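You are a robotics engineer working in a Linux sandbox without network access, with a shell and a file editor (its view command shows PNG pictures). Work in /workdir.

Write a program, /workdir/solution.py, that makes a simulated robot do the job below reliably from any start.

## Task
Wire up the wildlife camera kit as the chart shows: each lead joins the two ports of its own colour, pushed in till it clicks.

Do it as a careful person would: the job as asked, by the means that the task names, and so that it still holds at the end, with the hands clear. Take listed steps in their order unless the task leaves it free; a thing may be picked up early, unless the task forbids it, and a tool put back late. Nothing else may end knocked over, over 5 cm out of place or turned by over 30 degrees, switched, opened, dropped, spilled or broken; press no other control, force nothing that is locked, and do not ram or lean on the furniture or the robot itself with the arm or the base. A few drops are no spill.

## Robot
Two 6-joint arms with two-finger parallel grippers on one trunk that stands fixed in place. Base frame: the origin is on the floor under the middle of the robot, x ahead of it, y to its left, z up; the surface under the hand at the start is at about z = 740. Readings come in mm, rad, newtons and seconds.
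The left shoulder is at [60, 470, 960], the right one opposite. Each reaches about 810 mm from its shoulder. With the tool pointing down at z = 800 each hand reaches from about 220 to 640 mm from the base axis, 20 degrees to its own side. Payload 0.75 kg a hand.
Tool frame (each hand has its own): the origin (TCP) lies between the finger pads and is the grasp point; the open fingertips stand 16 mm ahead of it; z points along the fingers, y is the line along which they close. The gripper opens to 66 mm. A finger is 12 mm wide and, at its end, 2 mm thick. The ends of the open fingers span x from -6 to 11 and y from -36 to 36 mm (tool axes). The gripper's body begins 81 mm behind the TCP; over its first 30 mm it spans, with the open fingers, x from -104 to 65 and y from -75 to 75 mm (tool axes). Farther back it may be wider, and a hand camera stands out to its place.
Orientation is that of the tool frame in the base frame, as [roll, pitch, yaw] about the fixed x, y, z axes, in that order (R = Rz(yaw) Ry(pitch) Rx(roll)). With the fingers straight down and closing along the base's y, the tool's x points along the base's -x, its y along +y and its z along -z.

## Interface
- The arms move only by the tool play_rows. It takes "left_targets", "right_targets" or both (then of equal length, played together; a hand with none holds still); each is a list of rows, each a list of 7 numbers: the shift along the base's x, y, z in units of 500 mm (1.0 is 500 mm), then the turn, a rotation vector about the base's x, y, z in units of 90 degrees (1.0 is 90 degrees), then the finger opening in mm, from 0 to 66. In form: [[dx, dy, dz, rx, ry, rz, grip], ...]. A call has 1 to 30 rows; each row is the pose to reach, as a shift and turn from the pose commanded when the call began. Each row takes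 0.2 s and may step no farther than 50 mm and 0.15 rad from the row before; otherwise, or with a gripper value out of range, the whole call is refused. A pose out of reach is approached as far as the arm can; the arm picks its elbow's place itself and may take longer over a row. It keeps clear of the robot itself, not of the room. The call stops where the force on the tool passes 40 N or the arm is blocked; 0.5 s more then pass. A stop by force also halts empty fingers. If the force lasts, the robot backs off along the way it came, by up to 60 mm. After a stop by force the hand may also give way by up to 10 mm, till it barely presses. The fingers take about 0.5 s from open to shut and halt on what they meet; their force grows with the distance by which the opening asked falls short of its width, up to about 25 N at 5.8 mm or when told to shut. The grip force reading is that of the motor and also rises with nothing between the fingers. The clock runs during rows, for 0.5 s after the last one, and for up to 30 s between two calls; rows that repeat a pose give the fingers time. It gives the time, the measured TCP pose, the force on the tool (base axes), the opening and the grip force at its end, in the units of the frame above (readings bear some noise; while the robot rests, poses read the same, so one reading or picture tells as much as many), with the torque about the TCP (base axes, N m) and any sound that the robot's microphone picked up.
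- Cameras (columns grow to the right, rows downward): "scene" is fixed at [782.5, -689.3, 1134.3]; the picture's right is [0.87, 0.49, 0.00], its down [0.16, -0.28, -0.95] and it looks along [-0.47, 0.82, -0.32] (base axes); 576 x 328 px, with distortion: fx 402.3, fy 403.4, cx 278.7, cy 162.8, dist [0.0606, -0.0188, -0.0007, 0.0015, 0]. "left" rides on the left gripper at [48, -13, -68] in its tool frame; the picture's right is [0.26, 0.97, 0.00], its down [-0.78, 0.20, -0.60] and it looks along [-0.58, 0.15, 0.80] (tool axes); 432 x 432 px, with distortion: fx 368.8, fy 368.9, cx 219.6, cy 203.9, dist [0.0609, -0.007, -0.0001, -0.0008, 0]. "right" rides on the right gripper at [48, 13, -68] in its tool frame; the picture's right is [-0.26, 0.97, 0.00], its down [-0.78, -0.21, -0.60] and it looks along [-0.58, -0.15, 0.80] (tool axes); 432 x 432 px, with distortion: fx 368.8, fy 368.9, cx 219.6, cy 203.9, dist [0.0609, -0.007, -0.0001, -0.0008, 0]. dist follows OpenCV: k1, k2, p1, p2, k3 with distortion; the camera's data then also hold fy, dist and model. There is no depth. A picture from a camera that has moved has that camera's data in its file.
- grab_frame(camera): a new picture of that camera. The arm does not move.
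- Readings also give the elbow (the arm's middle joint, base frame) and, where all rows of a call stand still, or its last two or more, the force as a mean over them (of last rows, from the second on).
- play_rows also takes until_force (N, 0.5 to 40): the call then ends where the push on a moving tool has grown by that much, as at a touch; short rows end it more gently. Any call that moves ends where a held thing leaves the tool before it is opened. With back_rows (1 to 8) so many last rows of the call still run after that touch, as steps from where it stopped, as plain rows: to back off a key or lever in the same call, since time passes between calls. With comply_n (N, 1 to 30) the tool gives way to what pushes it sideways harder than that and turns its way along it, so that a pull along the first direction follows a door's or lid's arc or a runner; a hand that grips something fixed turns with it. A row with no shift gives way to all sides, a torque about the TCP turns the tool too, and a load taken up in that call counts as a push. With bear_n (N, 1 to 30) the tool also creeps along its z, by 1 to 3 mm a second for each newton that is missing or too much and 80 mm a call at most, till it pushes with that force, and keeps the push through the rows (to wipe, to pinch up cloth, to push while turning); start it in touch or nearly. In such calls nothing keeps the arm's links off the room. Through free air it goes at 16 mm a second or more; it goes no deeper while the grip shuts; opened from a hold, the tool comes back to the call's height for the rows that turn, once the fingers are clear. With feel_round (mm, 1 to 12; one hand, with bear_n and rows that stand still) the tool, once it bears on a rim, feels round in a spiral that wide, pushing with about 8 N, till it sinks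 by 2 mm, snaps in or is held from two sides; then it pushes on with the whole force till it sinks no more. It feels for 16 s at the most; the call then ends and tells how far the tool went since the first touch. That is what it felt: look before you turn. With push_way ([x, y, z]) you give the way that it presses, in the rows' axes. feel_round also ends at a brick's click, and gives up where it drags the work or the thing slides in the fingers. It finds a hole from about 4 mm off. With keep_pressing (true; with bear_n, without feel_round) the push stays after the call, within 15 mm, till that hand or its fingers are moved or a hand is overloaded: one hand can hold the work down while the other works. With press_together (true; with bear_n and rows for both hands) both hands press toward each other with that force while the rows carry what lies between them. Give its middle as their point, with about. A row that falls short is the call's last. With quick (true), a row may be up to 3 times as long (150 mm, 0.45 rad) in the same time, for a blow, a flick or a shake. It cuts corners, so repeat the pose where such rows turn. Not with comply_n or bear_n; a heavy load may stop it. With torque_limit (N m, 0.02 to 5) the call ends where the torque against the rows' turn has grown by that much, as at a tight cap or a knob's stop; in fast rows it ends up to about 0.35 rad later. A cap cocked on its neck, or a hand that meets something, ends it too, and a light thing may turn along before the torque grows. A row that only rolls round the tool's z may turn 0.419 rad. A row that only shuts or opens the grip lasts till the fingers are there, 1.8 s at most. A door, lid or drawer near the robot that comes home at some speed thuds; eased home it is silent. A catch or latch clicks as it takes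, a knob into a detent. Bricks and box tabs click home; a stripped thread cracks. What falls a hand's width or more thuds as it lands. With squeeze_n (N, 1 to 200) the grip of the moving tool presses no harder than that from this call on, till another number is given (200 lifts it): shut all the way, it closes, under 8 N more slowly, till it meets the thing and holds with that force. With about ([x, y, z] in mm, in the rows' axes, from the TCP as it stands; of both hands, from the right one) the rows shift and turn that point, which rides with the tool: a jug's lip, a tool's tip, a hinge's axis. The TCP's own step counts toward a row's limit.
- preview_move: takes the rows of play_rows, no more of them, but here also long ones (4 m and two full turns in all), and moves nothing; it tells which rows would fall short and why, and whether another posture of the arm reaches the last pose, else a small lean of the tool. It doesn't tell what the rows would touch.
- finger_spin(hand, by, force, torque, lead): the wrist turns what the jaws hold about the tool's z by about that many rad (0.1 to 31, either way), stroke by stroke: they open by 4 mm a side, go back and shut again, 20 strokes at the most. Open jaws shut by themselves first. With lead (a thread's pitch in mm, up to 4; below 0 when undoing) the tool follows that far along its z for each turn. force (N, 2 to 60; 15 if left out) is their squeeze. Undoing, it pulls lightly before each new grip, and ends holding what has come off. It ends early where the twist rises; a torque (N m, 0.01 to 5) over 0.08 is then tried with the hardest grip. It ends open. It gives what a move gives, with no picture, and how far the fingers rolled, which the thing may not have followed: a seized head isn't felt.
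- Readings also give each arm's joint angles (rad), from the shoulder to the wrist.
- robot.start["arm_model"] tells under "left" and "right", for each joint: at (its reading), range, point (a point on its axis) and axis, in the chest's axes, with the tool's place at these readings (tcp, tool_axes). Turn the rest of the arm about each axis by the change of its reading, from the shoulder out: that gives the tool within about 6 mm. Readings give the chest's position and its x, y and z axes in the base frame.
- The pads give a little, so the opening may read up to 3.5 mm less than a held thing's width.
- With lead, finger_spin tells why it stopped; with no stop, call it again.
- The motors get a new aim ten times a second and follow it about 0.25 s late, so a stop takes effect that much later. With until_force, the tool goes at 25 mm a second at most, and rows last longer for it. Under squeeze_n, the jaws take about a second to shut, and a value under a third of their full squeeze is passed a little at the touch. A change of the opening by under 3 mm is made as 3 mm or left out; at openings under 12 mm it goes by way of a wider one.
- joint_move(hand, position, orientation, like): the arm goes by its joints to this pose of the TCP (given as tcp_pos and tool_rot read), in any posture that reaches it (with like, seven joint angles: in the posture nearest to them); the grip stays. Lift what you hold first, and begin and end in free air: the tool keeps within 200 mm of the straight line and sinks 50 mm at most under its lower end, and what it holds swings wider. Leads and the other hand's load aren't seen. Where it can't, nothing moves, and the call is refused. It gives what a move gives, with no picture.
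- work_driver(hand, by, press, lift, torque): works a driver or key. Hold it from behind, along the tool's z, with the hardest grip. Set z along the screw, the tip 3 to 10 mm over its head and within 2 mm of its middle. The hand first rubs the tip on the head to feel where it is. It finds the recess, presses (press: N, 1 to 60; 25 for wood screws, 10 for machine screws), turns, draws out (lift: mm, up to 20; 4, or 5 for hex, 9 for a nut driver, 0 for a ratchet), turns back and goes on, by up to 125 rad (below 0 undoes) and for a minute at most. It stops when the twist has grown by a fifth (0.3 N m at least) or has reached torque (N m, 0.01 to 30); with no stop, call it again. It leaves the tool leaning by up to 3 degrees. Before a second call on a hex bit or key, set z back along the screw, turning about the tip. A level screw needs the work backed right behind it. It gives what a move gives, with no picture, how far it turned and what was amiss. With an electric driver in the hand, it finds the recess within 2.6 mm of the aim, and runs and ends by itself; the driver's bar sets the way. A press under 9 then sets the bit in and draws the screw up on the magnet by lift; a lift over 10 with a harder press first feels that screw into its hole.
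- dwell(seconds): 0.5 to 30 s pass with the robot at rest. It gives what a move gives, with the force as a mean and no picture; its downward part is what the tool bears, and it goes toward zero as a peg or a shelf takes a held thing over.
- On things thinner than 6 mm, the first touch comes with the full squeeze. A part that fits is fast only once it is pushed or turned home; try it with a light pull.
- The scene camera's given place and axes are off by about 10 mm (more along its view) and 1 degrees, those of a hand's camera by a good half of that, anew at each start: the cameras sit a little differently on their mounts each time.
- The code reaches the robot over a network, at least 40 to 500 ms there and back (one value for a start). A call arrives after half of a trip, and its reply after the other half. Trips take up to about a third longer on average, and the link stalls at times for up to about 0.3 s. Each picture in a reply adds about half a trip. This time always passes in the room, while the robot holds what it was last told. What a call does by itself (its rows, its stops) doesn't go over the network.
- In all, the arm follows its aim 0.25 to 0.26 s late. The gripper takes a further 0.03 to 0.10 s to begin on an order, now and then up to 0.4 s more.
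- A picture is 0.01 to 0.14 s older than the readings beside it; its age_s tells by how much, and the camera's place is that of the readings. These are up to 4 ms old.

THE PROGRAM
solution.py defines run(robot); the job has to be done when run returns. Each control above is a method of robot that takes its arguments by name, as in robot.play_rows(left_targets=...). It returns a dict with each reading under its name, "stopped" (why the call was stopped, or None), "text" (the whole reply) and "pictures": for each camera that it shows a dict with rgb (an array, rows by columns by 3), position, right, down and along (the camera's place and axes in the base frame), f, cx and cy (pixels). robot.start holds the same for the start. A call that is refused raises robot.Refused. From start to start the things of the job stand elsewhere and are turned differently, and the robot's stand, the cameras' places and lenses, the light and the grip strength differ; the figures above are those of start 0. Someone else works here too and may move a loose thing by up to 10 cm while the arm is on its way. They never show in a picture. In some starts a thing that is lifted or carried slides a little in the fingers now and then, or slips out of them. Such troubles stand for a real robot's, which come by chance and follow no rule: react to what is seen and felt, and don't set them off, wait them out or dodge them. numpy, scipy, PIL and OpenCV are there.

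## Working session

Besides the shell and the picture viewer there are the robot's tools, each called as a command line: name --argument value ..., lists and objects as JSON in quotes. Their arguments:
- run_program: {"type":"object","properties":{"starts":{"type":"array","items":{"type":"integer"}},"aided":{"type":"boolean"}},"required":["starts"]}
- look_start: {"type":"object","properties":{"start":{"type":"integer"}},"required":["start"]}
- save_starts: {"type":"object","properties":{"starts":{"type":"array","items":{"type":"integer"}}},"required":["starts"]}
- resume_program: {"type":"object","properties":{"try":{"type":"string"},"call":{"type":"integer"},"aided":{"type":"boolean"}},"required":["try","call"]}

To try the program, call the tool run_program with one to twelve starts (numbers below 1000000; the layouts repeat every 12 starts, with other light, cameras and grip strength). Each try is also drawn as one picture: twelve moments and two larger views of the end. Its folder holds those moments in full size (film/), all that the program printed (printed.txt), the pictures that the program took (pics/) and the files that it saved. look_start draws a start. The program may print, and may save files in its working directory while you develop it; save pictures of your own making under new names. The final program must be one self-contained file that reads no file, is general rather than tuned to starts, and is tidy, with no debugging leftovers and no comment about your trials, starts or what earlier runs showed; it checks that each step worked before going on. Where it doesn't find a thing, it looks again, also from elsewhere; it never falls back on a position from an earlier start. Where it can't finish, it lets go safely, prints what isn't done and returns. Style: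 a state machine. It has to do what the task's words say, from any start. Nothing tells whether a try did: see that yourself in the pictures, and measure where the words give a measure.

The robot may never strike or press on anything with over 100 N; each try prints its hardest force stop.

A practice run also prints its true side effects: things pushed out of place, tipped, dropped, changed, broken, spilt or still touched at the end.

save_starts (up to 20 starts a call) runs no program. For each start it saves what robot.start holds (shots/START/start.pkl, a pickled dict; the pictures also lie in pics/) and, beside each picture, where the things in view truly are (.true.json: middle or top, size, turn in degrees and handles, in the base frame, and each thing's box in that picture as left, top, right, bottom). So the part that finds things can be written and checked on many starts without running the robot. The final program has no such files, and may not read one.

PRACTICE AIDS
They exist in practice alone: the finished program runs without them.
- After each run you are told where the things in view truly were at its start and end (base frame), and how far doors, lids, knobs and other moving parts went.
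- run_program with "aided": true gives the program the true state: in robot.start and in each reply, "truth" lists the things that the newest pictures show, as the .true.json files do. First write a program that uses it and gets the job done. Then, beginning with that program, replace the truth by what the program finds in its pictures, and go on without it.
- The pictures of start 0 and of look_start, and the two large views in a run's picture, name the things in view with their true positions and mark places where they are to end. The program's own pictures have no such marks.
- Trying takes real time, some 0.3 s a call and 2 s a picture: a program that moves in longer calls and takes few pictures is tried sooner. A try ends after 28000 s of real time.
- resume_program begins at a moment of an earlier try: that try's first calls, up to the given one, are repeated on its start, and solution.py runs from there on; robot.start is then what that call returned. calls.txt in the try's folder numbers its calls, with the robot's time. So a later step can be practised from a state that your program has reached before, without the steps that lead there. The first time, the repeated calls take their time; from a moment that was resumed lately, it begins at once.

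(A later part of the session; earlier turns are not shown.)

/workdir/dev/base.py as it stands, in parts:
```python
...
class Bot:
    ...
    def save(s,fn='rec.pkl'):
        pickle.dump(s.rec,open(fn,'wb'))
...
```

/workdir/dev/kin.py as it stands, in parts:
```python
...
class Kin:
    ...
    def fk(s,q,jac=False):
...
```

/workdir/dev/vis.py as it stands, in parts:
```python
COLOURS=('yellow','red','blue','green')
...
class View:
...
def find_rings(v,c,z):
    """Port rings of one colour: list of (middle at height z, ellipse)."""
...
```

```bash
cd /workdir; cat dev/vis.py dev/draw.py dev/sheet.py
```

```text
COLOURS=('yellow','red','blue','green')
HUE={'red':(2,11),'yellow':(49,9),'green':(130,26),'blue':(219,11)}
SAT={'red':.55,'yellow':.48,'green':.33,'blue':.47}
PIN={'red':30.,'yellow':30.,'green':14.,'blue':14.}
BODY=np.array([15.,7.5,7.5]); ROUND=2.0; RING=13.0

class View:
    def __init__(s,pic,gain=None):
        s.p=np.array(pic['position'],float)
        u,_,vt=np.linalg.svd(np.column_stack([pic['right'],pic['down'],pic['along']]).astype(float)); s.R=u@vt
        s.K=np.array([[pic['f'],0,pic['cx']],[0,pic.get('fy',pic['f']),pic['cy']],[0,0,1.]])
        s.d=np.array(pic.get('dist',[0]*5),float); s.f=pic['f']
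        rgb=np.asarray(pic['rgb'])[...,:3]
        s.h,s.w=rgb.shape[:2]
        rgb=cv2.undistort(rgb,s.K,s.d).astype(np.float32)
        rgb=cv2.GaussianBlur(rgb,(0,0),0.8)
        if gain is None:
            top=rgb.max(2); grey=(top>60)&(top<240)&(top-rgb.min(2)<0.3*top)
            g=np.median(rgb[grey],0) if grey.sum()>2000 else np.ones(3)
            gain=(g.mean()/g)**0.8
        s.gain=gain; s.rgb=(rgb*gain).astype(np.float32)
        s.hsv=cv2.cvtColor(s.rgb/255,cv2.COLOR_RGB2HSV)
    def proj(s,P):
        Q=(np.asarray(P)-s.p)@s.R
        return Q[...,:2]/np.maximum(Q[...,2:],1e-3)*s.K[[0,1],[0,1]]+s.K[:2,2]
    def depth(s,P): return (np.asarray(P)-s.p)@s.R[:,2]
    def rays(s,uv):
        n=(np.asarray(uv,float)-s.K[:2,2])/s.K[[0,1],[0,1]]
        return np.concatenate([n,np.ones(n.shape[:-1]+(1,))],-1)@s.R.T
    def hit(s,uv,z):
        d=s.rays(uv); return s.p+d*((z-s.p[2])/np.minimum(d[...,2:],-1e-3))
    def inside(s,uv,m=2):
        return (uv[...,0]>m)&(uv[...,0]<s.w-1-m)&(uv[...,1]>m)&(uv[...,1]<s.h-1-m)
    def mask(s,c):
        h,w=HUE[c]; dh=np.abs((s.hsv[...,0]-h+180)%360-180)
        return ((dh<w)&(s.hsv[...,1]>SAT[c])&(s.hsv[...,1]*s.hsv[...,2]>0.09)).astype(np.uint8)
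    def chroma(s,c):
        r,g,b=s.rgb[...,0],s.rgb[...,1],s.rgb[...,2]
        if c=='yellow': return np.maximum(np.minimum(r,g)-b-np.maximum(0,2*np.abs(r-g-0.1*r)-0.3*r),0)
        if c=='red': return np.maximum(r-np.maximum(g,b),0)
        if c=='green': return np.maximum(g-np.maximum(r,b),0)
        return np.maximum(b-np.maximum(r,g),0)

def sample(img,uv):
    uv=np.asarray(uv,np.float32); flat=uv.reshape(-1,uv.shape[-2] if uv.ndim>1 else 1,2)
    out=cv2.remap(img,flat,None,cv2.INTER_LINEAR,borderMode=cv2.BORDER_REPLICATE)
    return out.reshape(uv.shape[:-1]+img.shape[2:])

def find_edges(v,chroma,uv,n,reach):
    """Along each outward normal, the place where the colour ends."""
    t=np.arange(-reach-3,reach+3.01,0.5)
    prof=sample(chroma,uv[:,None]+t[None,:,None]*n[:,None])
    inner,outer=prof[:,:-12],prof[:,12:]
    fall=(prof[:,4:-8]-prof[:,8:-4])
    tt=t[6:-6]
    good=(outer<0.5*inner)&(inner>14)
    score=np.where(good,fall*(1-0.4*(tt/reach)**2),0)
    k=score.argmax(1); i=np.arange(len(uv))
    ok=score[i,k]>6
    win=prof[i[:,None],k[:,None]+np.arange(13)]
    hi,lo=win[:,:3].mean(1),win[:,-3:].mean(1)
    frac=np.clip((win[:,1:-1]-lo[:,None])/np.maximum(hi-lo,1)[:,None],0,1)
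    at=tt[k]-2.75+0.5*frac.sum(1)
    e=uv+at[:,None]*n
    return e,ok&v.inside(e,4)

def plug_outline(v,p,R,body=None,rnd=None):
    """Points on the silhouette of a plug's body (own frame: x toward the pin) and their outward picture normals."""
    body=BODY if body is None else body; rnd=ROUND if rnd is None else rnd
    eye=R.T@(v.p-p)
    C=np.array([[a,b,c] for a in(-1,1) for b in(-1,1) for c in(-1,1)])*(body-rnd)
    uv=v.proj(p+C@R.T)
    hull=cv2.convexHull(uv.astype(np.float32),returnPoints=False).ravel()
    X=[];N=[]
    for a,b in zip(hull,np.roll(hull,-1)):
        m=unit(np.cross(C[a]-eye,C[b]-eye))
        if m@C[a]<0: m=-m
        k=int(np.clip(np.linalg.norm(uv[a]-uv[b])/4,1,12))
        for t in (np.arange(k)+0.5)/k:
            X.append(C[a]+t*(C[b]-C[a])+rnd*m); N.append(m)
    X=np.array(X);N=np.array(N)
    uv=v.proj(p+X@R.T); n=v.proj(p+(X+0.1*N)@R.T)-uv; n/=np.linalg.norm(n,axis=1)[:,None]
    tail=np.array([[x,0,0] for x in np.arange(-16.,-45,-3)])
    D=X-eye; D/=np.linalg.norm(D,axis=1)[:,None]
    gap=np.linalg.norm(np.cross(tail[None]-eye,D[:,None]),axis=2).min(1)
    keep=gap>5.2
    return X[keep],n[keep]

def ring_outline(v,p,R,count=48,radius=None):
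    a=np.arange(count)*2*np.pi/count
    X=np.column_stack([0*a,np.cos(a),np.sin(a)])*(RING if radius is None else radius)
    t=np.column_stack([0*a,-np.sin(a),np.cos(a)])
    uv=v.proj(p+X@R.T); d=v.proj(p+(X+0.1*t)@R.T)-uv
    n=np.column_stack([d[:,1],-d[:,0]]); n/=np.linalg.norm(n,axis=1)[:,None]
    n*=np.sign(((uv-v.proj(p))*n).sum(1))[:,None]
    return X,n

class Fit: pass
def fit_outline(v,c,outline,p0,R0,sig_p,sig_r,reach=(10,6,3,3),axes=np.eye(3),hidden=None):
    """Pose (near p0, R0, as far as the sigmas along the given axes allow) at which an outline lies on the colour's edges."""
    chroma=v.chroma(c); x=np.zeros(6)
    sig=np.r_[sig_p,sig_r]
    def pose(x): return p0+axes@x[:3],rv(axes@x[3:])@R0
    for r in reach:
        p,R=pose(x); X,n=outline(v,p,R); uv=v.proj(p+X@R.T)
        seen=v.inside(uv,4)
        if hidden is not None: seen&=sample(hidden,uv)<0.5
        e,ok=find_edges(v,chroma,uv,n,r); ok&=seen
        if hidden is not None: ok&=sample(hidden,e)<0.5
        if ok.sum()<6: return None
        total=seen.sum(); X,n,e=X[ok],n[ok],e[ok]
        for it in range(6):
            p,R=pose(x); W=X@R.T; uv=v.proj(p+W); res=((uv-e)*n).sum(1)
            J=np.column_stack([((v.proj(p+W+0.01*d)-uv)*n).sum(1)/0.01 for d in list(axes.T)+[np.cross(a,W) for a in axes.T]])
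            scale=max(0.6,r/3*(2 if it<2 else 1))if r>3 else (1.5 if it<2 else 0.7)
            w=1/(1+(res/scale)**2)**2/0.6**2
            H=J.T@(J*w[:,None])+np.diag(sig**-2.)
            x-=np.linalg.solve(H,J.T@(w*res)+x*sig**-2.)
    f=Fit(); f.p,f.R=pose(x); f.x=x; good=np.abs(res)<1.3
    f.X,f.n,f.e=X[good],n[good],e[good]; f.share=good.sum()/max(total,1); f.count=int(good.sum())
    f.rms=float(np.sqrt(np.mean(res[good]**2))) if good.any() else 9.; f.sd=np.sqrt(np.diag(np.linalg.inv(H)))
    return f

def level(yaw): return rv([0,0,yaw])

def plug_pattern():
    g=lambda xs,ys,zs: np.array([[x,y,z] for x in xs for y in ys for z in zs],float)
    on=g(np.linspace(-12,12,5),(-4.5,0,4.5),(0,5))
    boot=g((-18,-21,-24,-28),(0,),(0,))
    return on,boot

def find_plugs(v,c,z):
    """Plugs of one colour that lie on the table (axis at height z): list of (score, middle, yaw)."""
    m=v.mask(c); m=cv2.morphologyEx(m,cv2.MORPH_CLOSE,np.ones((3,3),np.uint8))
    dist=cv2.distanceTransform(m,cv2.DIST_L2,5)
    vv,uu=np.nonzero((dist>=cv2.dilate(dist,np.ones((7,7))))&(dist>3))
    if not len(uu): return []
    P=v.hit(np.column_stack([uu,vv]),z); half=dist[vv,uu]*v.depth(P)/v.f
    order=[i for i in np.argsort(-half) if 4.8<half[i]<13 and v.depth(P[i])<700]
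    mf=m.astype(np.float32); on,boot=plug_pattern(); found=[]; tried=[]
    for i in order:
        if any(np.linalg.norm(P[i]-q)<14 for q in tried): continue
        tried.append(P[i]); best=None
        for yaw in np.radians(np.arange(0,360,10)):
            R=level(yaw); X,n=plug_outline(v,P[i],R)
            px=v.f/v.depth(P[i])
            shifts=P[i]+np.array([[a,b,0] for a in np.arange(-9,9.1,3) for b in(-2,0,2)])@R.T
            rim=v.proj(shifts[:,None]+X@R.T)
            a=sample(mf,rim-1.8*px*n).mean(1); b=sample(mf,rim+2.2*px*n).mean(1)
            t=sample(mf,v.proj(shifts[:,None]+boot@R.T)).mean(1)
            core=sample(mf,v.proj(shifts[:,None]+on@R.T)).mean(1)
            nose=sample(mf,v.proj(shifts[:,None]+(boot*-1+[6,0,0])@R.T)).mean(1)
            sc=0.7*(a-b)+0.3*(t-nose)-(1-core); k=sc.argmax()
            if best is None or sc[k]>best[0]: best=(float(sc[k]),shifts[k],yaw)
        if best[0]>0.55 and not any(np.linalg.norm(best[1]-q[1])<14 for q in found): found.append(best)
    return found

def find_rings(v,c,z):
    """Port rings of one colour: list of (middle at height z, ellipse)."""
    m=v.mask(c); out=[]
    cs,_=cv2.findContours(cv2.morphologyEx(m,cv2.MORPH_CLOSE,np.ones((3,3),np.uint8)),cv2.RETR_EXTERNAL,cv2.CHAIN_APPROX_NONE)
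    for k in cs:
        if len(k)<24 or not v.inside(k[:,0],2).all(): continue
        (u,w),(a,b),ang=el=cv2.fitEllipse(k)
        a,b=min(a,b)+1,max(a,b)+1
        if not 0.92<(cv2.contourArea(k)+len(k)*0.55)/(np.pi*a*b/4)<1.08 or a<0.3*b: continue
        P=v.hit([u,w],z); size=b*v.depth(P)/v.f/2
        if not 0.7<size/RING<1.35: continue
        ch=v.chroma(c); inside=np.zeros_like(m); cv2.ellipse(inside,((u,w),(el[1][0]*.7,el[1][1]*.7),ang),1,-1)
        centre=np.zeros_like(m); cv2.circle(centre,(round(u),round(w)),max(2,round(a*0.1)),1,-1)
        if ch[centre>0].min()>0.72*np.median(ch[inside>0]): continue
        out.append((P,el))
    return out
from PIL import Image
def canvas(v,k=2):
    return np.ascontiguousarray(cv2.resize(v.rgb.clip(0,255).astype(np.uint8),None,fx=k,fy=k,interpolation=cv2.INTER_CUBIC))
def dots(im,uv,col,k=2,r=1):
    for q in np.atleast_2d(uv):
        if np.abs(q).max()<5000: cv2.circle(im,tuple(int(x) for x in np.round((q+.5)*k-.5)),r,col,-1)
def tile(ims,out,cols=3,size=None):
    ims=[i[::-1,::-1] for i in ims]
    while len(ims)%cols: ims.append(np.zeros_like(ims[0]))
    W=Image.fromarray(np.vstack([np.hstack(ims[i:i+cols]) for i in range(0,len(ims),cols)]))
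    if size: W=W.resize((size,int(size*W.size[1]/W.size[0])),Image.LANCZOS)
    W.save(out)
import sys,glob
from PIL import Image,ImageDraw
def sheet(files,out,cols=4,size=432,flip=True):
    rows=(len(files)+cols-1)//cols
    W=Image.new('RGB',(size*cols,size*rows))
    for i,f in enumerate(files):
        im=Image.open(f).convert('RGB')
        if flip and im.size[0]==im.size[1]: im=im.rotate(180)
        im=im.resize((size,int(size*im.size[1]/im.size[0])),Image.LANCZOS)
        ImageDraw.Draw(im).text((3,3),f.split('/')[-1],fill=(255,0,255))
        W.paste(im,((i%cols)*size,(i//cols)*size))
    W.save(out)
if __name__=='__main__':
    sheet(sys.argv[4:],sys.argv[1],int(sys.argv[2]),int(sys.argv[3]))
```

```bash
cd /workdir; cat dev/a6.py dev/a7.py dev/a8.py dev/a10.py dev/a12.py dev/exp3.py dev/exp4.py
```

```text
for f in('base','vis','kin','mov','draw'): exec(open(f'dev/{f}.py').read())
np.set_printoptions(suppress=True,precision=2,linewidth=190)
rec=pickle.load(open('runs/006_start3/rec.pkl','rb'))
for i,(n,kw,r) in enumerate(rec):
    if r.get('stopped'):
        print(i,rec[i-1][2].get('right_tcp_pos'),r['right_tcp_pos'],r['right_tool_rot'],r['right_joint angles'],r['right_contact_force'],r['left_tcp_pos'],np.array(kw['right_targets'][-1][:3])*500,r['stopped'])
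def observe(run):
    rec=pickle.load(open(f'runs/{run}/rec.pkl','rb'))
    plugs={}
    for n,kw,r in rec:
        for t in r.get('truth',[]):
            if 'plug' in t['name']: plugs[(t['name'].split()[0],tuple(t['centre']))]=t
    out=[]
    T=[t for t in rec[0][2]['truth'] if t['name']=='blue lead'][0]
    c=np.array(T['corners']); d=c[2]-c[0]; d=unit(d*np.sign(d[1])); ty=math.atan2(-d[0],d[1]); o=np.array(T['centre'])
    PL=[]
    for (c,ctr),t in plugs.items():
        a=np.radians(t['yaw']); u=np.array([np.cos(a),np.sin(a),0]); 
        lead=[x for n,kw,r in rec for x in r.get('truth',[]) if x['name']==c+' lead'][0]
        if u@(np.array(ctr)-lead['centre'])<0: u=-u
        PL.append((c,np.array(ctr)+[0,0,.4]-u*(PIN[c]-10)/2,math.atan2(u[1],u[0]),t['tilt']))
    for n,kw,r in rec:
        if n=='play_rows': last=r
        if n!='grab_frame': continue
        h=kw['camera']; v=View(r['pictures'][h]); obs=[]
        for c in COLOURS:
            for p,el in find_rings(v,c,775):
                f=fit_outline(v,c,ring_outline,p,level(ty),[30,30,30],[.001,.1,.15])
                if f and f.share>.95 and f.rms<.25: obs.append(('ring',c,f.p,f.R,f.X[::2],f.n[::2],f.e[::2]))
            for sc,p,yaw in find_plugs(v,c,747.5):
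                k=[i for i,P in enumerate(PL) if P[0]==c and np.linalg.norm(P[1]-p)<45 and abs(wrap(P[2]-yaw))<.4]
                if not k or sc<.8: continue
                f=fit_outline(v,c,plug_outline,p,level(yaw),[10,10,10],[.04,.04,.2])
                if f and f.share>.9 and f.rms<.4 and v.inside(v.proj(f.p),20): obs.append(('plug',k[0],f.p,f.R,f.X,f.n,f.e))
        out.append(dict(h=h,p=v.p,R=v.R,K=v.K,obs=obs,rep={k:x for k,x in last.items() if k!='truth'}))
    pickle.dump((PL,out,{k:x for k,x in rec[0][2].items() if k!='pictures'},ty),open(f'dev/obs_{run}.pkl','wb'))
    print(run,len(out),[len(o['obs']) for o in out])
for run in('006_start0','006_start3','006_start18'): observe(run)
for f in('base','vis','kin','mov','draw'): exec(open(f'dev/{f}.py').read())
from scipy.optimize import least_squares
from scipy.sparse import lil_matrix
np.set_printoptions(suppress=True,precision=2,linewidth=190)
for run in('006_start0','006_start3','006_start18'):
    PL,V,st,ty=pickle.load(open(f'dev/obs_{run}.pkl','rb'))
    ports=[]
    for v in V:
        for o in v['obs']:
            if o[0]=='ring':
                k=[i for i,P in enumerate(ports) if P[0]==o[1] and np.linalg.norm(np.mean(P[1],0)-o[2])<50]
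                if k: ports[k[0]][1].append(o[2])
                else: ports.append((o[1],[o[2]]))
    ports=[(c,np.median(P,0)) for c,P in ports if len(P)>2]
    nP,nL,nV=len(ports),len(PL),len(V); O=[]
    for iv,v in enumerate(V):
        for o in v['obs']:
            if o[0]=='ring':
                k=[i for i,P in enumerate(ports) if P[0]==o[1] and np.linalg.norm(P[1]-o[2])<50]
                if k: O.append((iv,k[0],o[4],o[5],o[6],0.15))
            else:
                Rl=level(heading(o[3])).T@o[3]; O.append((iv,nP+o[1],o[4],o[5],o[6],0.4))
    iv=np.concatenate([[o[0]]*len(o[2]) for o in O]); io=np.concatenate([[o[1]]*len(o[2]) for o in O]); sg=np.concatenate([[o[5]]*len(o[2]) for o in O])
    X,N,E=[np.concatenate([o[k] for o in O]) for k in(2,3,4)]
    obj0=np.array([[*p,ty] for c,p in ports]+[[*P[1],P[2]] for P in PL]); p0=np.array([v['p'] for v in V]); R0=np.array([v['R'] for v in V]); K=V[0]['K']
    so=np.array([[50,50,50,1]]*nP+[[.4,.4,.2 if P[3]==90 else 1,.006] for P in PL]).ravel(); sv=np.tile([20,20,20,.08,.08,.08],nV)
    no=len(so); isring=io<nP
    def res(x):
        ob=obj0+x[:no].reshape(-1,4); d=x[no:-2].reshape(-1,6); R=rv(d[:,3:])@R0; p=p0+d[:,:3]
        Xs=X*np.where(isring,1+x[-2]*.01,1)[:,None]
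        c,s=np.cos(ob[io,3]),np.sin(ob[io,3]); W=ob[io,:3]+np.c_[c*Xs[:,0]-s*Xs[:,1],s*Xs[:,0]+c*Xs[:,1],Xs[:,2]]
        Q=np.einsum('ni,nij->nj',W-p[iv],R[iv]); uv=Q[:,:2]/Q[:,2:]*K[[0,1],[0,1]]+K[:2,2]
        return np.r_[(((uv-E)*N).sum(1)+np.where(isring,x[-1],0))/sg,x[:no]/so,x[no:-2]/sv]
    S=lil_matrix((len(X)+no+6*nV,no+6*nV+2),dtype=int); r=np.arange(len(X))
    for k in range(4): S[r,io*4+k]=1
    for k in range(6): S[r,no+iv*6+k]=1
    S[r,-1]=1;S[r,-2]=1
    S[len(X)+np.arange(no+6*nV),np.arange(no+6*nV)]=1
    from scipy.optimize._numdiff import approx_derivative,group_columns
    S=S.tocsr(); G=group_columns(S); x=np.zeros(no+6*nV+2)
    for it in range(12):
        f=res(x); J=approx_derivative(res,x,method='2-point',abs_step=1e-6,sparsity=(S,G),f0=f).toarray()
        w=np.ones(len(f)); 
        if it>3: w[:len(X)]=1/(1+(f[:len(X)]/2)**2)
        H=J.T@(J*w[:,None]); x-=np.linalg.solve(H,J.T@(w*f))
    C=np.linalg.inv(H); f=res(x)[:len(X)]*sg
    print(run,'ty',np.degrees(ty),'rms ring',f[isring].std(),'plug',f[~isring].std(),'ring scale%, bias',x[-2:])
    ob=obj0+x[:no].reshape(-1,4)
    for i in np.argsort((ob[:nP,:3]@level(ty))[:,1]): print('  ',ports[i][0],ob[i,:3],np.degrees(ob[i,3]).round(1),(ob[i,:3]-PL[0][1])@level(ty))
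    d=x[no:-2].reshape(-1,6)
    for i,v in enumerate(V):
        v['pt']=p0[i]+d[i,:3]; v['Rt']=rv(d[i,3:])@R0[i]; v['C']=C[no+6*i:no+6*i+6,no+6*i:no+6*i+6]
    for h in('left','right'):
        m=np.array([v['h']==h for v in V]); print(h,'mean',d[m,:3].mean(0),np.degrees(d[m,3:].mean(0)),'sd',d[m,:3].std(0),np.degrees(d[m,3:].std(0)))
    pickle.dump((PL,V,st,ty,[(ports[i][0],ob[i]) for i in range(nP)]),open(f'dev/ba_{run}.pkl','wb'))
for f in('base','vis','kin','mov','draw'): exec(open(f'dev/{f}.py').read())
np.set_printoptions(suppress=True,precision=1,linewidth=190)
def grav(K,q):
    p,R,J,P=K.fk(q,True); A=J[3:].T
    M=[(0.8,(P[1]+P[2])/2+0.2*(P[2]-P[1]),1),(0.7,(P[2]+P[4])/2,2),(0.1,P[4],3),(0.85,P[4]+105*R[:,2]-8*R[:,0],5)]
    return np.array([sum(np.cross(c-P[j],[0,0,-9.81*m/1000])@A[j] for m,c,k in M if k>=j) for j in range(6)])
for run in('006_start0','006_start3','006_start18'):
    PL,V,st,ty,ports=pickle.load(open(f'dev/ba_{run}.pkl','rb'))
    for h in('left','right'):
        K=Kin(st,h); rows=[]; qp=None
        for v in V:
            if v['h']!=h: continue
            q=np.array(v['rep'][h+'_joint angles'])[J6]; p,R,J,P=K.fk(q,True); A=J[3:].T
            Jc=np.vstack([np.cross(A,v['p']-P).T,A.T]); d=np.r_[v['pt']-v['p'],log(v['Rt']@v['R'].T)]
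            M=np.zeros((6,6)); M[:3,:3]=R; M[3:,3:]=R
            W=np.linalg.cholesky(np.linalg.inv(v['C']+np.diag([.5]*3+[.002]*3)**2)).T
            F=np.r_[np.array(v['rep'][h+'_contact_force'])/1000,v['rep'][h+'_wrist_torque']]
            rows.append((Jc,M,d,W,grav(K,q),q,np.zeros(6) if qp is None else np.sign(q-qp),J.T@F)); qp=q
        print(run,h,'grav range',np.min([r[4] for r in rows],0),np.max([r[4] for r in rows],0))
        for name,feat in(('off',lambda r:[]),('+grav',lambda r:[(j,r[4][j]) for j in(1,2,3,4)]),('+grav+sign',lambda r:[(j,r[4][j]) for j in(1,2,3,4)]+[(j,np.tanh(r[4][j]/.05)) for j in(3,4,5)]),
             ('+grav+sign+dir',lambda r:[(j,r[4][j]) for j in(1,2,3,4)]+[(j,np.tanh(r[4][j]/.05)) for j in(3,4,5)]+[(j,r[6][j]) for j in range(6)]),
             ('+grav+sign+q',lambda r:[(j,r[4][j]) for j in(1,2,3,4)]+[(j,np.tanh(r[4][j]/.05)) for j in(3,4,5)]+[(j,r[5][j]-K.q0[j]) for j in range(6)])):
            B=[np.column_stack([r[0],r[1]]+[r[0][:,j]*x for j,x in feat(r)]) for r in rows]; n=B[0].shape[1]
            sig=np.r_[[.03]*6,[5]*3,[.01]*3,[.03]*(n-12)]
            A=np.vstack([r[3]@b for r,b in zip(rows,B)]+[np.diag(1/sig)]); y=np.concatenate([r[3]@r[2] for r in rows]+[np.zeros(n)])
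            x=np.linalg.lstsq(A,y,rcond=None)[0]; e=np.array([r[2]-b@x for r,b in zip(rows,B)])
            print('  %-15s chi %.2f'%(name,np.std(A@x-y)),np.median(np.abs(e[:,:3]),0)*1.5,np.round(np.degrees(np.median(np.abs(e[:,3:]),0)*150)).astype(int),'off',x[:6]*1e3,'mnt',x[6:9],x[9:12]*1e3,x[12:]*1e3)
for f in('base','vis','kin','mov','draw'): exec(open(f'dev/{f}.py').read())
from scipy.optimize import least_squares
np.set_printoptions(suppress=True,precision=2,linewidth=190)
def model(g,w):
    x0,x1,th,fs,rs,ry,fy,y0,tz,ty=g; w=w+2*y0; X=[];D=[];I=[]
    for sg in(-1,1):
        for a,d,L,inn in(([x0,w/2,16],[fs,fy,-1],30,[1,.3,0]),([x0+1,w/2+ty,16+tz],[1,ty,tz],8,[0,.5,-1]),([x1,w/2+th,16],[rs,ry,-1],16,[-1,-.3,0])):
            for t in np.linspace(1 if d[2]==-1 else 0,L,8):
                X.append((np.array(a)+t*np.array(d))*[1,sg,1]); D.append(np.array(d)*[1,sg,1]); I.append(np.array(inn)*[1,sg,1])
    return np.array(X),np.array(D,float),np.array(I,float)
def edges(L,uv,n,r):
    t=np.arange(-r-3,r+3.01,.5); prof=sample(L,uv[:,None]+t[None,:,None]*n[:,None])
    rise=(prof[:,8:-4]-prof[:,4:-8])*(prof[:,12:]>1.5*prof[:,:-12]); k=rise.argmax(1); i=np.arange(len(uv))
    win=prof[i[:,None],k[:,None]+np.arange(13)]; lo,hi=win[:,:3].mean(1),win[:,-3:].mean(1)
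    at=t[6:-6][k]-2.75+.5*np.clip((hi[:,None]-win[:,1:-1])/np.maximum(hi-lo,1)[:,None],0,1).sum(1)
    return uv+at[:,None]*n,rise[i,k]>10
S=[]
def nominal(r0,h):
    v=View(r0['pictures'][h]); p=np.array(r0[h+'_tcp_pos']); R=from_rpy(r0[h+'_tool_rot']); return v,R.T@(v.p-p),R.T@v.R
for run in('006_start0','006_start3','006_start18','004_start5'):
    rec=pickle.load(open(f'runs/{run}/rec.pkl','rb'))
    for h in('left','right')[:1 if '004' in run else 2]:
        P=[r['pictures'][h] for n,kw,r in rec if n=='grab_frame' and kw['camera']==h]
        L=[(66,np.percentile([View(p).rgb.max(2) for p in (P[::4] if len(P)>20 else P[:7])],80,axis=0).astype(np.float32))]
        if '004' in run: L+=[(w,View(P[8+i]).rgb.max(2)) for i,w in enumerate((50,30))]
        S.append((run,h,*nominal(rec[0][2],h),L))
g0=np.array([-6,5,1.5,-.17,.25,.28,0,0,0,0]); x=np.r_[g0,np.zeros(6*len(S))]
def cam(i,x):
    v=S[i][2]; d=x[10+6*i:16+6*i]; v.p=S[i][3]+d[:3]; v.R=rv(d[3:])@S[i][4]; return v
def normals(v,X,D,I):
    uv=v.proj(X); d=v.proj(X+.1*D)-uv; n=np.c_[d[:,1],-d[:,0]]; n/=np.linalg.norm(n,axis=1)[:,None]
    return uv,n*-np.sign(((v.proj(X+.1*I)-uv)*n).sum(1))[:,None]
G=np.array([[a,b,c] for a in range(-18,19,2) for b in range(-18,19,2) for c in range(-18,19,2)],float)
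for i,s in enumerate(S):
    v=cam(i,x); X,D,I=model(g0,66); uv,n=normals(v,X,D,I); U=v.proj(X[None]-G[:,None]); L=np.log(s[5][0][1]+10)
    sc=((sample(L,U+5*n)-sample(L,U-5*n))*v.inside(U,12)).mean(1); x[10+6*i:13+6*i]=G[sc.argmax()]
for r in(12,8,5,3,3):
    O=[]
    for i,s in enumerate(S):
        for w,L in s[5]:
            v=cam(i,x); uv,n=normals(v,*model(x[:10],w)); e,ok=edges(L,uv,n,r); ok&=v.inside(uv,14); O.append((i,w,n,e,ok))
    def res(x):
        out=[(x[:10]-g0)/[.05,2,2,1,1,1,.3,2,.1,.1],(x[10:].reshape(-1,6)/[8,8,8,.009,.009,.009]).ravel()]
        for i,w,n,e,ok in O: out.append((((cam(i,x).proj(model(x[:10],w)[0])-e)*n).sum(1)/.3)[ok])
        return np.concatenate(out)
    x=least_squares(res,x,loss='soft_l1',f_scale=2).x; print(x[:10],np.median(np.abs(res(x)[52:]))*.3*1.5)
ims=[]
for i,s in enumerate(S):
    print(s[0],s[1],s[3],x[10+6*i:13+6*i],x[13+6*i:16+6*i]*1000)
    for w,L in s[5]:
        v=cam(i,x); v.rgb=np.dstack([L]*3); im=canvas(v); dots(im,v.proj(model(x[:10],w)[0]),(255,0,255),r=3); ims.append(im)
tile(ims[3:],'pics/s.png',3,1200)
for f in('base','vis','kin','mov','draw'): exec(open(f'dev/{f}.py').read())
np.set_printoptions(suppress=True,precision=1,linewidth=190)
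run='006_start0'
PL,V,st,ty,ports=pickle.load(open(f'dev/ba_{run}.pkl','rb'))
rec=pickle.load(open(f'runs/{run}/rec.pkl','rb')); P=[r['pictures'][kw['camera']] for n,kw,r in rec if n=='grab_frame']
Rr=level(np.radians(45)); ports.sort(key=lambda p:(p[1][:3]@Rr)[1])
# boxes: (port index, x0,x1,y0,y1,z0,z1) relative to port at table level
def box(x0,x1,y0,y1,z0,z1,z2=None,x2=None):
    C=np.array([[x,y,z] for x in(x0,x1) for y in(y0,y1) for z in(z0,z1)],float)
    if z2 is not None: C[4:,2]+=z2-z1
    return C
M=[(0,box(0,60,-38,38,0,132)),(0,box(-8,66,-44,44,132,136)),(1,box(0,60,-36,36,0,62)),(1,box(8,55,-50,50,62,66,115)),(2,box(0,130,-27,168,0,64)),(6,box(0,80,-33,33,0,76)),(7,box(0,70,-36,36,0,62)),(7,box(-12,75,-52,52,64,68,108))]
E=[(a,b) for a in range(8) for b in range(a) if bin(a^b).count('1')==1]
def pick(i,side):
    best=[]
    for k,v in enumerate(V):
        q=(ports[i][1][:3]+[0,0,35]-v['pt'])@v['Rt']; d=unit(ports[i][1][:3]-v['pt'])@Rr
        if q[2]>0 and abs(q[0]/q[2])<.3 and abs(q[1]/q[2])<.33 and len(v['obs'])>3: best.append((abs(d[1])*side-q[2]/600,k))
    return max(best)[1]
ims=[]
for i in(0,1,7):
  for side in(1,-1):
    k=pick(i,side); v=View(P[k]); v.p=V[k]['pt']; v.R=V[k]['Rt']; v.rgb=255*(v.rgb/255)**.7; im=canvas(v)
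    for j,C in M:
        uv=(v.proj(np.r_[ports[j][1][:2],740]+C@Rr.T)*2+.5).clip(-3000,3000).astype(int)
        for a,b in E: cv2.line(im,tuple(uv[a]),tuple(uv[b]),(255,0,255),1)
    ims.append(im)
tile(ims,'pics/s.png',3,1800)
def run(robot):
    b=Bot(robot); np.set_printoptions(suppress=True,precision=1)
    A={h:Arm(b,h) for h in('left','right')}
    T=[t for t in robot.start['truth'] if t['name']=='blue lead'][0]
    c=np.array(T['corners']); d=c[2]-c[0]; d=unit(d*np.sign(d[1])); fw=np.array([d[1],-d[0],0]); o=np.array(T['centre']); o[2]=740
    ty=math.atan2(fw[1],fw[0]); print('table yaw',math.degrees(ty))
    park={'left':np.array([260,450,1060.]),'right':np.array([260,-450,1060.])}
    for h in A: A[h].go(park[h],tool_R(0,0))
    rng=np.random.default_rng(1)
    for h,a in A.items():
        n=0
        while n<24:
            yaw=ty+(rng.uniform(-.7,.7) if n%3 else rng.uniform(-1.7,1.7)); tilt=rng.uniform(-.3,.5) if n%3 else rng.uniform(-.5,.1)
            R=tool_R(yaw,tilt); aim=o+fw*rng.uniform(130,210)+d*rng.uniform(-200,200)+[0,0,20]
            look=R@np.array([-.58,0,.8]); z=rng.uniform(830,930); p=aim+look*(z-aim[2])/look[2]
            if (p-o)@fw>(70 if z<900 else 110) or p[0]<275 or not a.reach(p,R)[1] or p[1]*(1 if h=='left' else -1)<-150: continue
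            n+=1
            p0,R0=a.pose()
            a.go(np.r_[p0[:2],930],R0); a.go(np.r_[p[:2],930],R); rep=a.go(p,R)
            b.call('grab_frame',camera=h)
            if rep['stopped']: print('stopped',rep['stopped'])
            if n%5==0:
                dq=np.array([30,-60,40,30,30,30])*1e-3; out=[]
                for sg in(1,-1,1):
                    q=a.q(); a.joints(sg*dq); out.append((np.abs(dq)-np.abs(a.q()-q))*500)
                    if len(out)==2: b.call('grab_frame',camera=h)
                print(h,a.q(),'play',out[1],out[2]); b.call('grab_frame',camera=h)
        p0,R0=a.pose(); a.go(np.r_[p0[:2],950],R0); a.go(park[h],tool_R(0,0))
    b.save()
def run(robot):
    b=Bot(robot); np.set_printoptions(suppress=True,precision=1)
    A={h:Arm(b,h) for h in('left','right')}
    park={'left':np.array([260,450,1060.]),'right':np.array([260,-450,1060.])}
    rng=np.random.default_rng(2); out=[]
    for h,a in A.items():
        R=tool_R(0,0); q=a.reach(park[h],R)[0]
        rep=b.call('joint_move',hand=h,position=park[h].tolist(),orientation=rpy(R).tolist(),like=np.insert(q,2,0).tolist())
        print(rep['text'][:100].replace('\n',' '),b.err(h,park[h],R)); a.cmd=(park[h],R); a.qc=q
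    def goq(a,q,tag,**kw):
        n=int(np.abs(q-a.qc).max()/.05)+2
        if n>22: goq(a,(q+a.qc)/2,'mid'); return goq(a,q,tag)
        P=[a.K.fk(a.qc+(q-a.qc)*t) for t in np.arange(1,n+1)/n]; p0,R0=a.cmd
        rep=b.call('play_rows',**{a.h+'_targets':[[float(x) for x in (*((p-p0)/500),*(log(R@R0.T)/(np.pi/2)),a.grip)] for p,R in P]},**kw)
        out.append((a.h,tag,q.copy(),q-a.qc,a.q(),a.pose(),rep[a.h+'_contact_force'],rep[a.h+'_wrist_torque'])); a.cmd=P[-1]; a.qc=q
        if rep['stopped']: print(rep['stopped'])
    for h,a in A.items():
        sg=1 if h=='left' else -1; qp=a.qc.copy(); n=0
        while n<10:
            p=np.array([rng.uniform(290,400),sg*rng.uniform(-80,350),rng.uniform(880,930)]); R=tool_R(rng.uniform(-1.2,1.2),rng.uniform(0,.5))
            q,ok=a.reach(p,R)
            if not ok or q[2]<.55: continue
            n+=1; dq=np.array([20,-45,30,20,20,20])*1e-3*rng.choice([-1,1],6)
            goq(a,q+dq,'far'); goq(a,q,'a'); goq(a,q-dq,'far'); goq(a,q,'b')
        a.grip=0
        for p,R in(([350,sg*420,775.],tool_R(0,.5)),([350,sg*420,775.],tool_R(sg*1.3,.6))):
            p=np.array(p); goq(a,a.reach(p+[0,0,100],R)[0],'far')
            for k in range(14):
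                goq(a,a.reach(p-[0,0,6*k],R)[0],'press'); F=b.last[h+'_contact_force']
                print(h,k,a.pose()[0],F,b.last[h+'_wrist_torque'],(a.qc-a.q())*1e3)
                if F[2]>22: break
            goq(a,a.reach(p+[0,0,100],R)[0],'far')
        goq(a,qp,'park'); print(b.err(h,park[h],tool_R(0,0)))
    pickle.dump((robot.start['arm_model'],out),open('out.pkl','wb'))
```

View /workdir/start0/pics/000_scene.png

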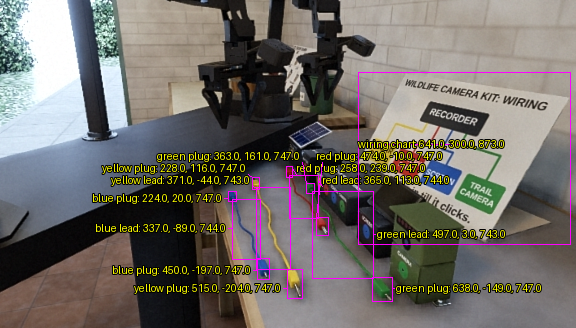

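```bash
cd /workdir; cat > dev/a13.py <<'E'
for f in('base','vis','kin','mov','draw'): exec(open(f'dev/{f}.py').read())
np.set_printoptions(suppress=True,precision=1,linewidth=190)
st=pickle.load(open('shots/5/start.pkl','rb'))
m,out=pickle.load(open('runs/007_start5/out.pkl','rb'))
for h,tag,q,dq,qr,(p,R),F,T in out:
    if tag=='press' and p[2]<756:
        K=Kin(st,h); J=K.fk(qr,True)[2]; tau=J.T@np.r_[np.array(F)/1000,T]
        print(h,p,np.array(F),'e',(q-qr)*1e3,'tau',np.round(tau,2).tolist())
print(st['arm_model']['left'])
E
python3 dev/a13.py; python3 - <<'E'
import json,glob,numpy as np
for s in range(12):
    T={}
    for f in glob.glob(f'/workdir/shots/{s}/pics/*.true.json'):
        d=json.load(open(f)); d=d if isinstance(d,list) else d.get('things',d)
        for t in d: T[(t['name'],tuple(np.round(t['centre'])))]=t
    print(s,' '.join(f"{k[0][0]}({k[1][0]:.0f},{k[1][1]:.0f},{t['yaw']:.0f})" for k,t in sorted(T.items()) if 'lead' not in k[0]))
E
```

```text
left [347.3 422.4 753.4] [-8.5  1.8 14.8] e [-17.2  56.7 -15.3 -26.2 -66.6  37.7] tau [-0.07, -2.28, 2.54, 0.53, 2.23, -0.04]
left [347.5 422.5 753. ] [-12.5   0.5  31.5] e [-19.2  72.9 -16.1 -37.6 -81.3  52.2] tau [0.38, -6.08, 2.68, 0.57, 4.06, -0.05]
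right [ 346.4 -422.2  755.9] [-3.3 -1.1  8.2] e [-1.7 -4.  -7.5 -1.6 -3.7 -5. ] tau [-0.21, -1.45, 0.92, 0.14, 1.22, 0.01]
right [ 346.4 -422.4  755.5] [-9.1 -0.7 27.3] e [ -4.7  13.8 -10.6  -4.4 -21.1  -1.6] tau [0.17, -5.61, 1.57, 0.24, 3.3, -0.02]
{'at': [0.94108, 0.45204, 0.0, 1.0739, 0.00105, 1.63328, 0.93445], 'range': [[-3.05433, 3.05433], [-1.81514, 1.22173], [0.0, 0.0], [0.03491, 3.10669], [-3.05433, 3.05433], [-1.8326, 2.19911], [-3.05433, 3.05433]], 'point': [[60.0, 470.0, -48.0], [60.0, 470.0, 0.0], [60.0, 470.0, 0.0], [168.7, 320.8, 243.8], [286.4, 159.3, 252.8], [345.2, 78.6, 257.3], [344.0, 80.0, 152.6]], 'axis': [[0.0, 0.0, -1.0], [0.8082, 0.5889, 0.0], [0.0, 0.0, 0.0], [0.8082, 0.5889, 0.0], [-0.5883, 0.8074, -0.0448], [0.8083, 0.5888, -0.0011], [0.0112, -0.0136, 0.9998]], 'slides': [False, False, False, False, False, False, False], 'tcp': [343.0, 81.3, 57.6], 'tool_axes': [[-0.9999, 0.0059, 0.0105], [0.006, 0.9999, 0.0135], [-0.0105, 0.0136, -0.9999]]}
0 b(224,20,-47) b(450,-197,-44) g(363,161,-58) g(638,-149,-50) r(258,239,-53) r(474,-10,-56) w(641,300,-34) y(228,116,-55) y(515,-204,-48)
1 b(243,18,-48) b(466,-203,-45) g(262,205,-49) g(569,-73,-46) r(275,123,-44) r(507,-112,-49) w(732,286,-37) y(285,55,-51) y(591,-247,-45)
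2 b(250,84,-49) b(472,-138,-45) g(254,240,-33) g(515,-66,-53) r(218,206,-83) r(483,9,-49) y(424,-36,-65)
3 b(424,142,-141) g(231,-227,-138) g(529,55,-139) r(456,64,-137) w(608,-397,-141) y(337,-160,-129) y(596,182,-134)
4 b(272,-217,-91) b(279,97,-95) g(404,132,-85) g(415,-279,-94) r(370,41,-88) r(374,-289,-93) y(342,279,-110) y(439,-139,-73)
5 b(260,-193,-90) b(260,121,-93) g(415,178,-93) g(443,-235,-90) r(377,-215,-94) r(377,115,-89) y(269,242,-87) y(340,-182,-80)
6 b(269,-219,-91) b(274,95,-94) g(397,-169,-95) g(407,245,-98) r(449,-111,-93) r(450,219,-89) y(278,330,-90) y(327,-97,-84)
7 b(204,31,-47) b(432,-185,-43) g(316,157,125) g(550,-187,109) r(241,121,-38) r(476,-110,-47) w(613,373,-40) y(227,81,-53) y(520,-233,-47)
8 b(260,2,-45) b(494,-207,-42) g(207,226,-46) g(527,-36,-43) r(261,137,-44) r(494,-97,-48) w(776,289,-40) y(255,90,-53) y(553,-220,-47)
9 b(266,193,-93) g(421,-381,-97) g(443,32,-100) r(381,-95,-97) r(401,235,-92) y(309,90,-94) y(329,-340,-88)
10 b(268,-30,-44) b(505,-235,-41) g(313,179,-60) g(559,-154,-57) r(455,-72,-17) w(687,309,-44) y(407,-99,-66)
11 b(242,-287,-92) b(253,26,-96) g(404,-360,-94) g(405,54,-97) r(323,-104,-88) r(327,-434,-93) y(276,165,-95) y(286,-265,-89)
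```

```bash
cd /workdir; cat > dev/a14.py <<'E'
for f in('base','vis','kin','mov','draw'): exec(open(f'dev/{f}.py').read())
np.set_printoptions(suppress=True,precision=0,linewidth=220)
for s in range(12):
    st=pickle.load(open(f'shots/{s}/start.pkl','rb'))
    out=[]
    for cam,p in st['pictures'].items():
        v=View(p)
        for c in COLOURS:
            for P,el in find_rings(v,c,776): out.append(f"{cam[0]}{c[0].upper()}({P[0]:.0f},{P[1]:.0f})")
    print(s,np.array(st['left_tcp_pos']),np.array(st['right_tcp_pos']),' '.join(out))
E
python3 dev/a14.py; python3 dev/sheet.py pics/s.png 2 760 shots/7/pics/000_scene.png shots/3/pics/000_scene.png; python3 - <<'E'
from PIL import Image
ims=[Image.open(f'/workdir/shots/{s}/pics/000_scene.png').resize((864,492),Image.LANCZOS) for s in (7,3,9,2)]
W=Image.new('RGB',(1728,984))
for i,im in enumerate(ims): W.paste(im,(i%2*864,i//2*492))
W.save('/workdir/pics/s.png')
E
```

```text
0 [378. 176. 976.] [ 336. -104.  977.] sG(513,55) rB(584,-42) rG(678,-128)
1 [460. 305. 999.] [ 334. -114.  977.] sY(380,192) sG(487,80) rB(589,-48) rG(695,-140)
2 [ 362.  302. 1044.] [349. -47. 976.] sG(654,-56) rB(562,37) rG(648,-49)
3 [341.  86. 976.] [ 321. -146. 1032.] rG(391,-153) lY(674,119) lR(575,26)
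4 [ 332.  119. 1013.] [ 353. -222. 1040.] sY(497,237) sY(492,12) sR(495,118) rB(488,-198) rG(492,-322) lY(497,247) lY(497,3) lR(497,114)
5 [ 343.   81. 1018.] [ 342. -239. 1069.] rG(468,-333) rG(473,-103) lY(474,228) lY(477,8) lR(476,108)
6 [ 395.  271. 1032.] [ 334. -111.  977.] sY(485,321) sY(314,-65) rB(490,-120) lY(495,352) lY(491,120) lR(493,226)
7 [ 323.  142. 1041.] [ 334. -113. 1037.] sG(655,-140) rB(572,-11) rG(657,-98)
8 [385. 159. 976.] [ 309. -171. 1054.] rB(627,-91) rG(716,-182)
9 [ 284.   52. 1064.] [ 317. -154. 1050.] rB(476,-229) rB(475,-75) rG(476,-120) lY(506,264) lY(503,27) lR(504,134) lR(502,-20)
10 [ 324.  140. 1008.] [338. -97. 976.] rB(559,-23) rG(631,-110) lY(385,145) lR(306,214)
11 [286. -29. 974.] [ 320. -310. 1099.] sG(444,-448) rR(434,-164) lY(424,-91) lR(428,15)
```

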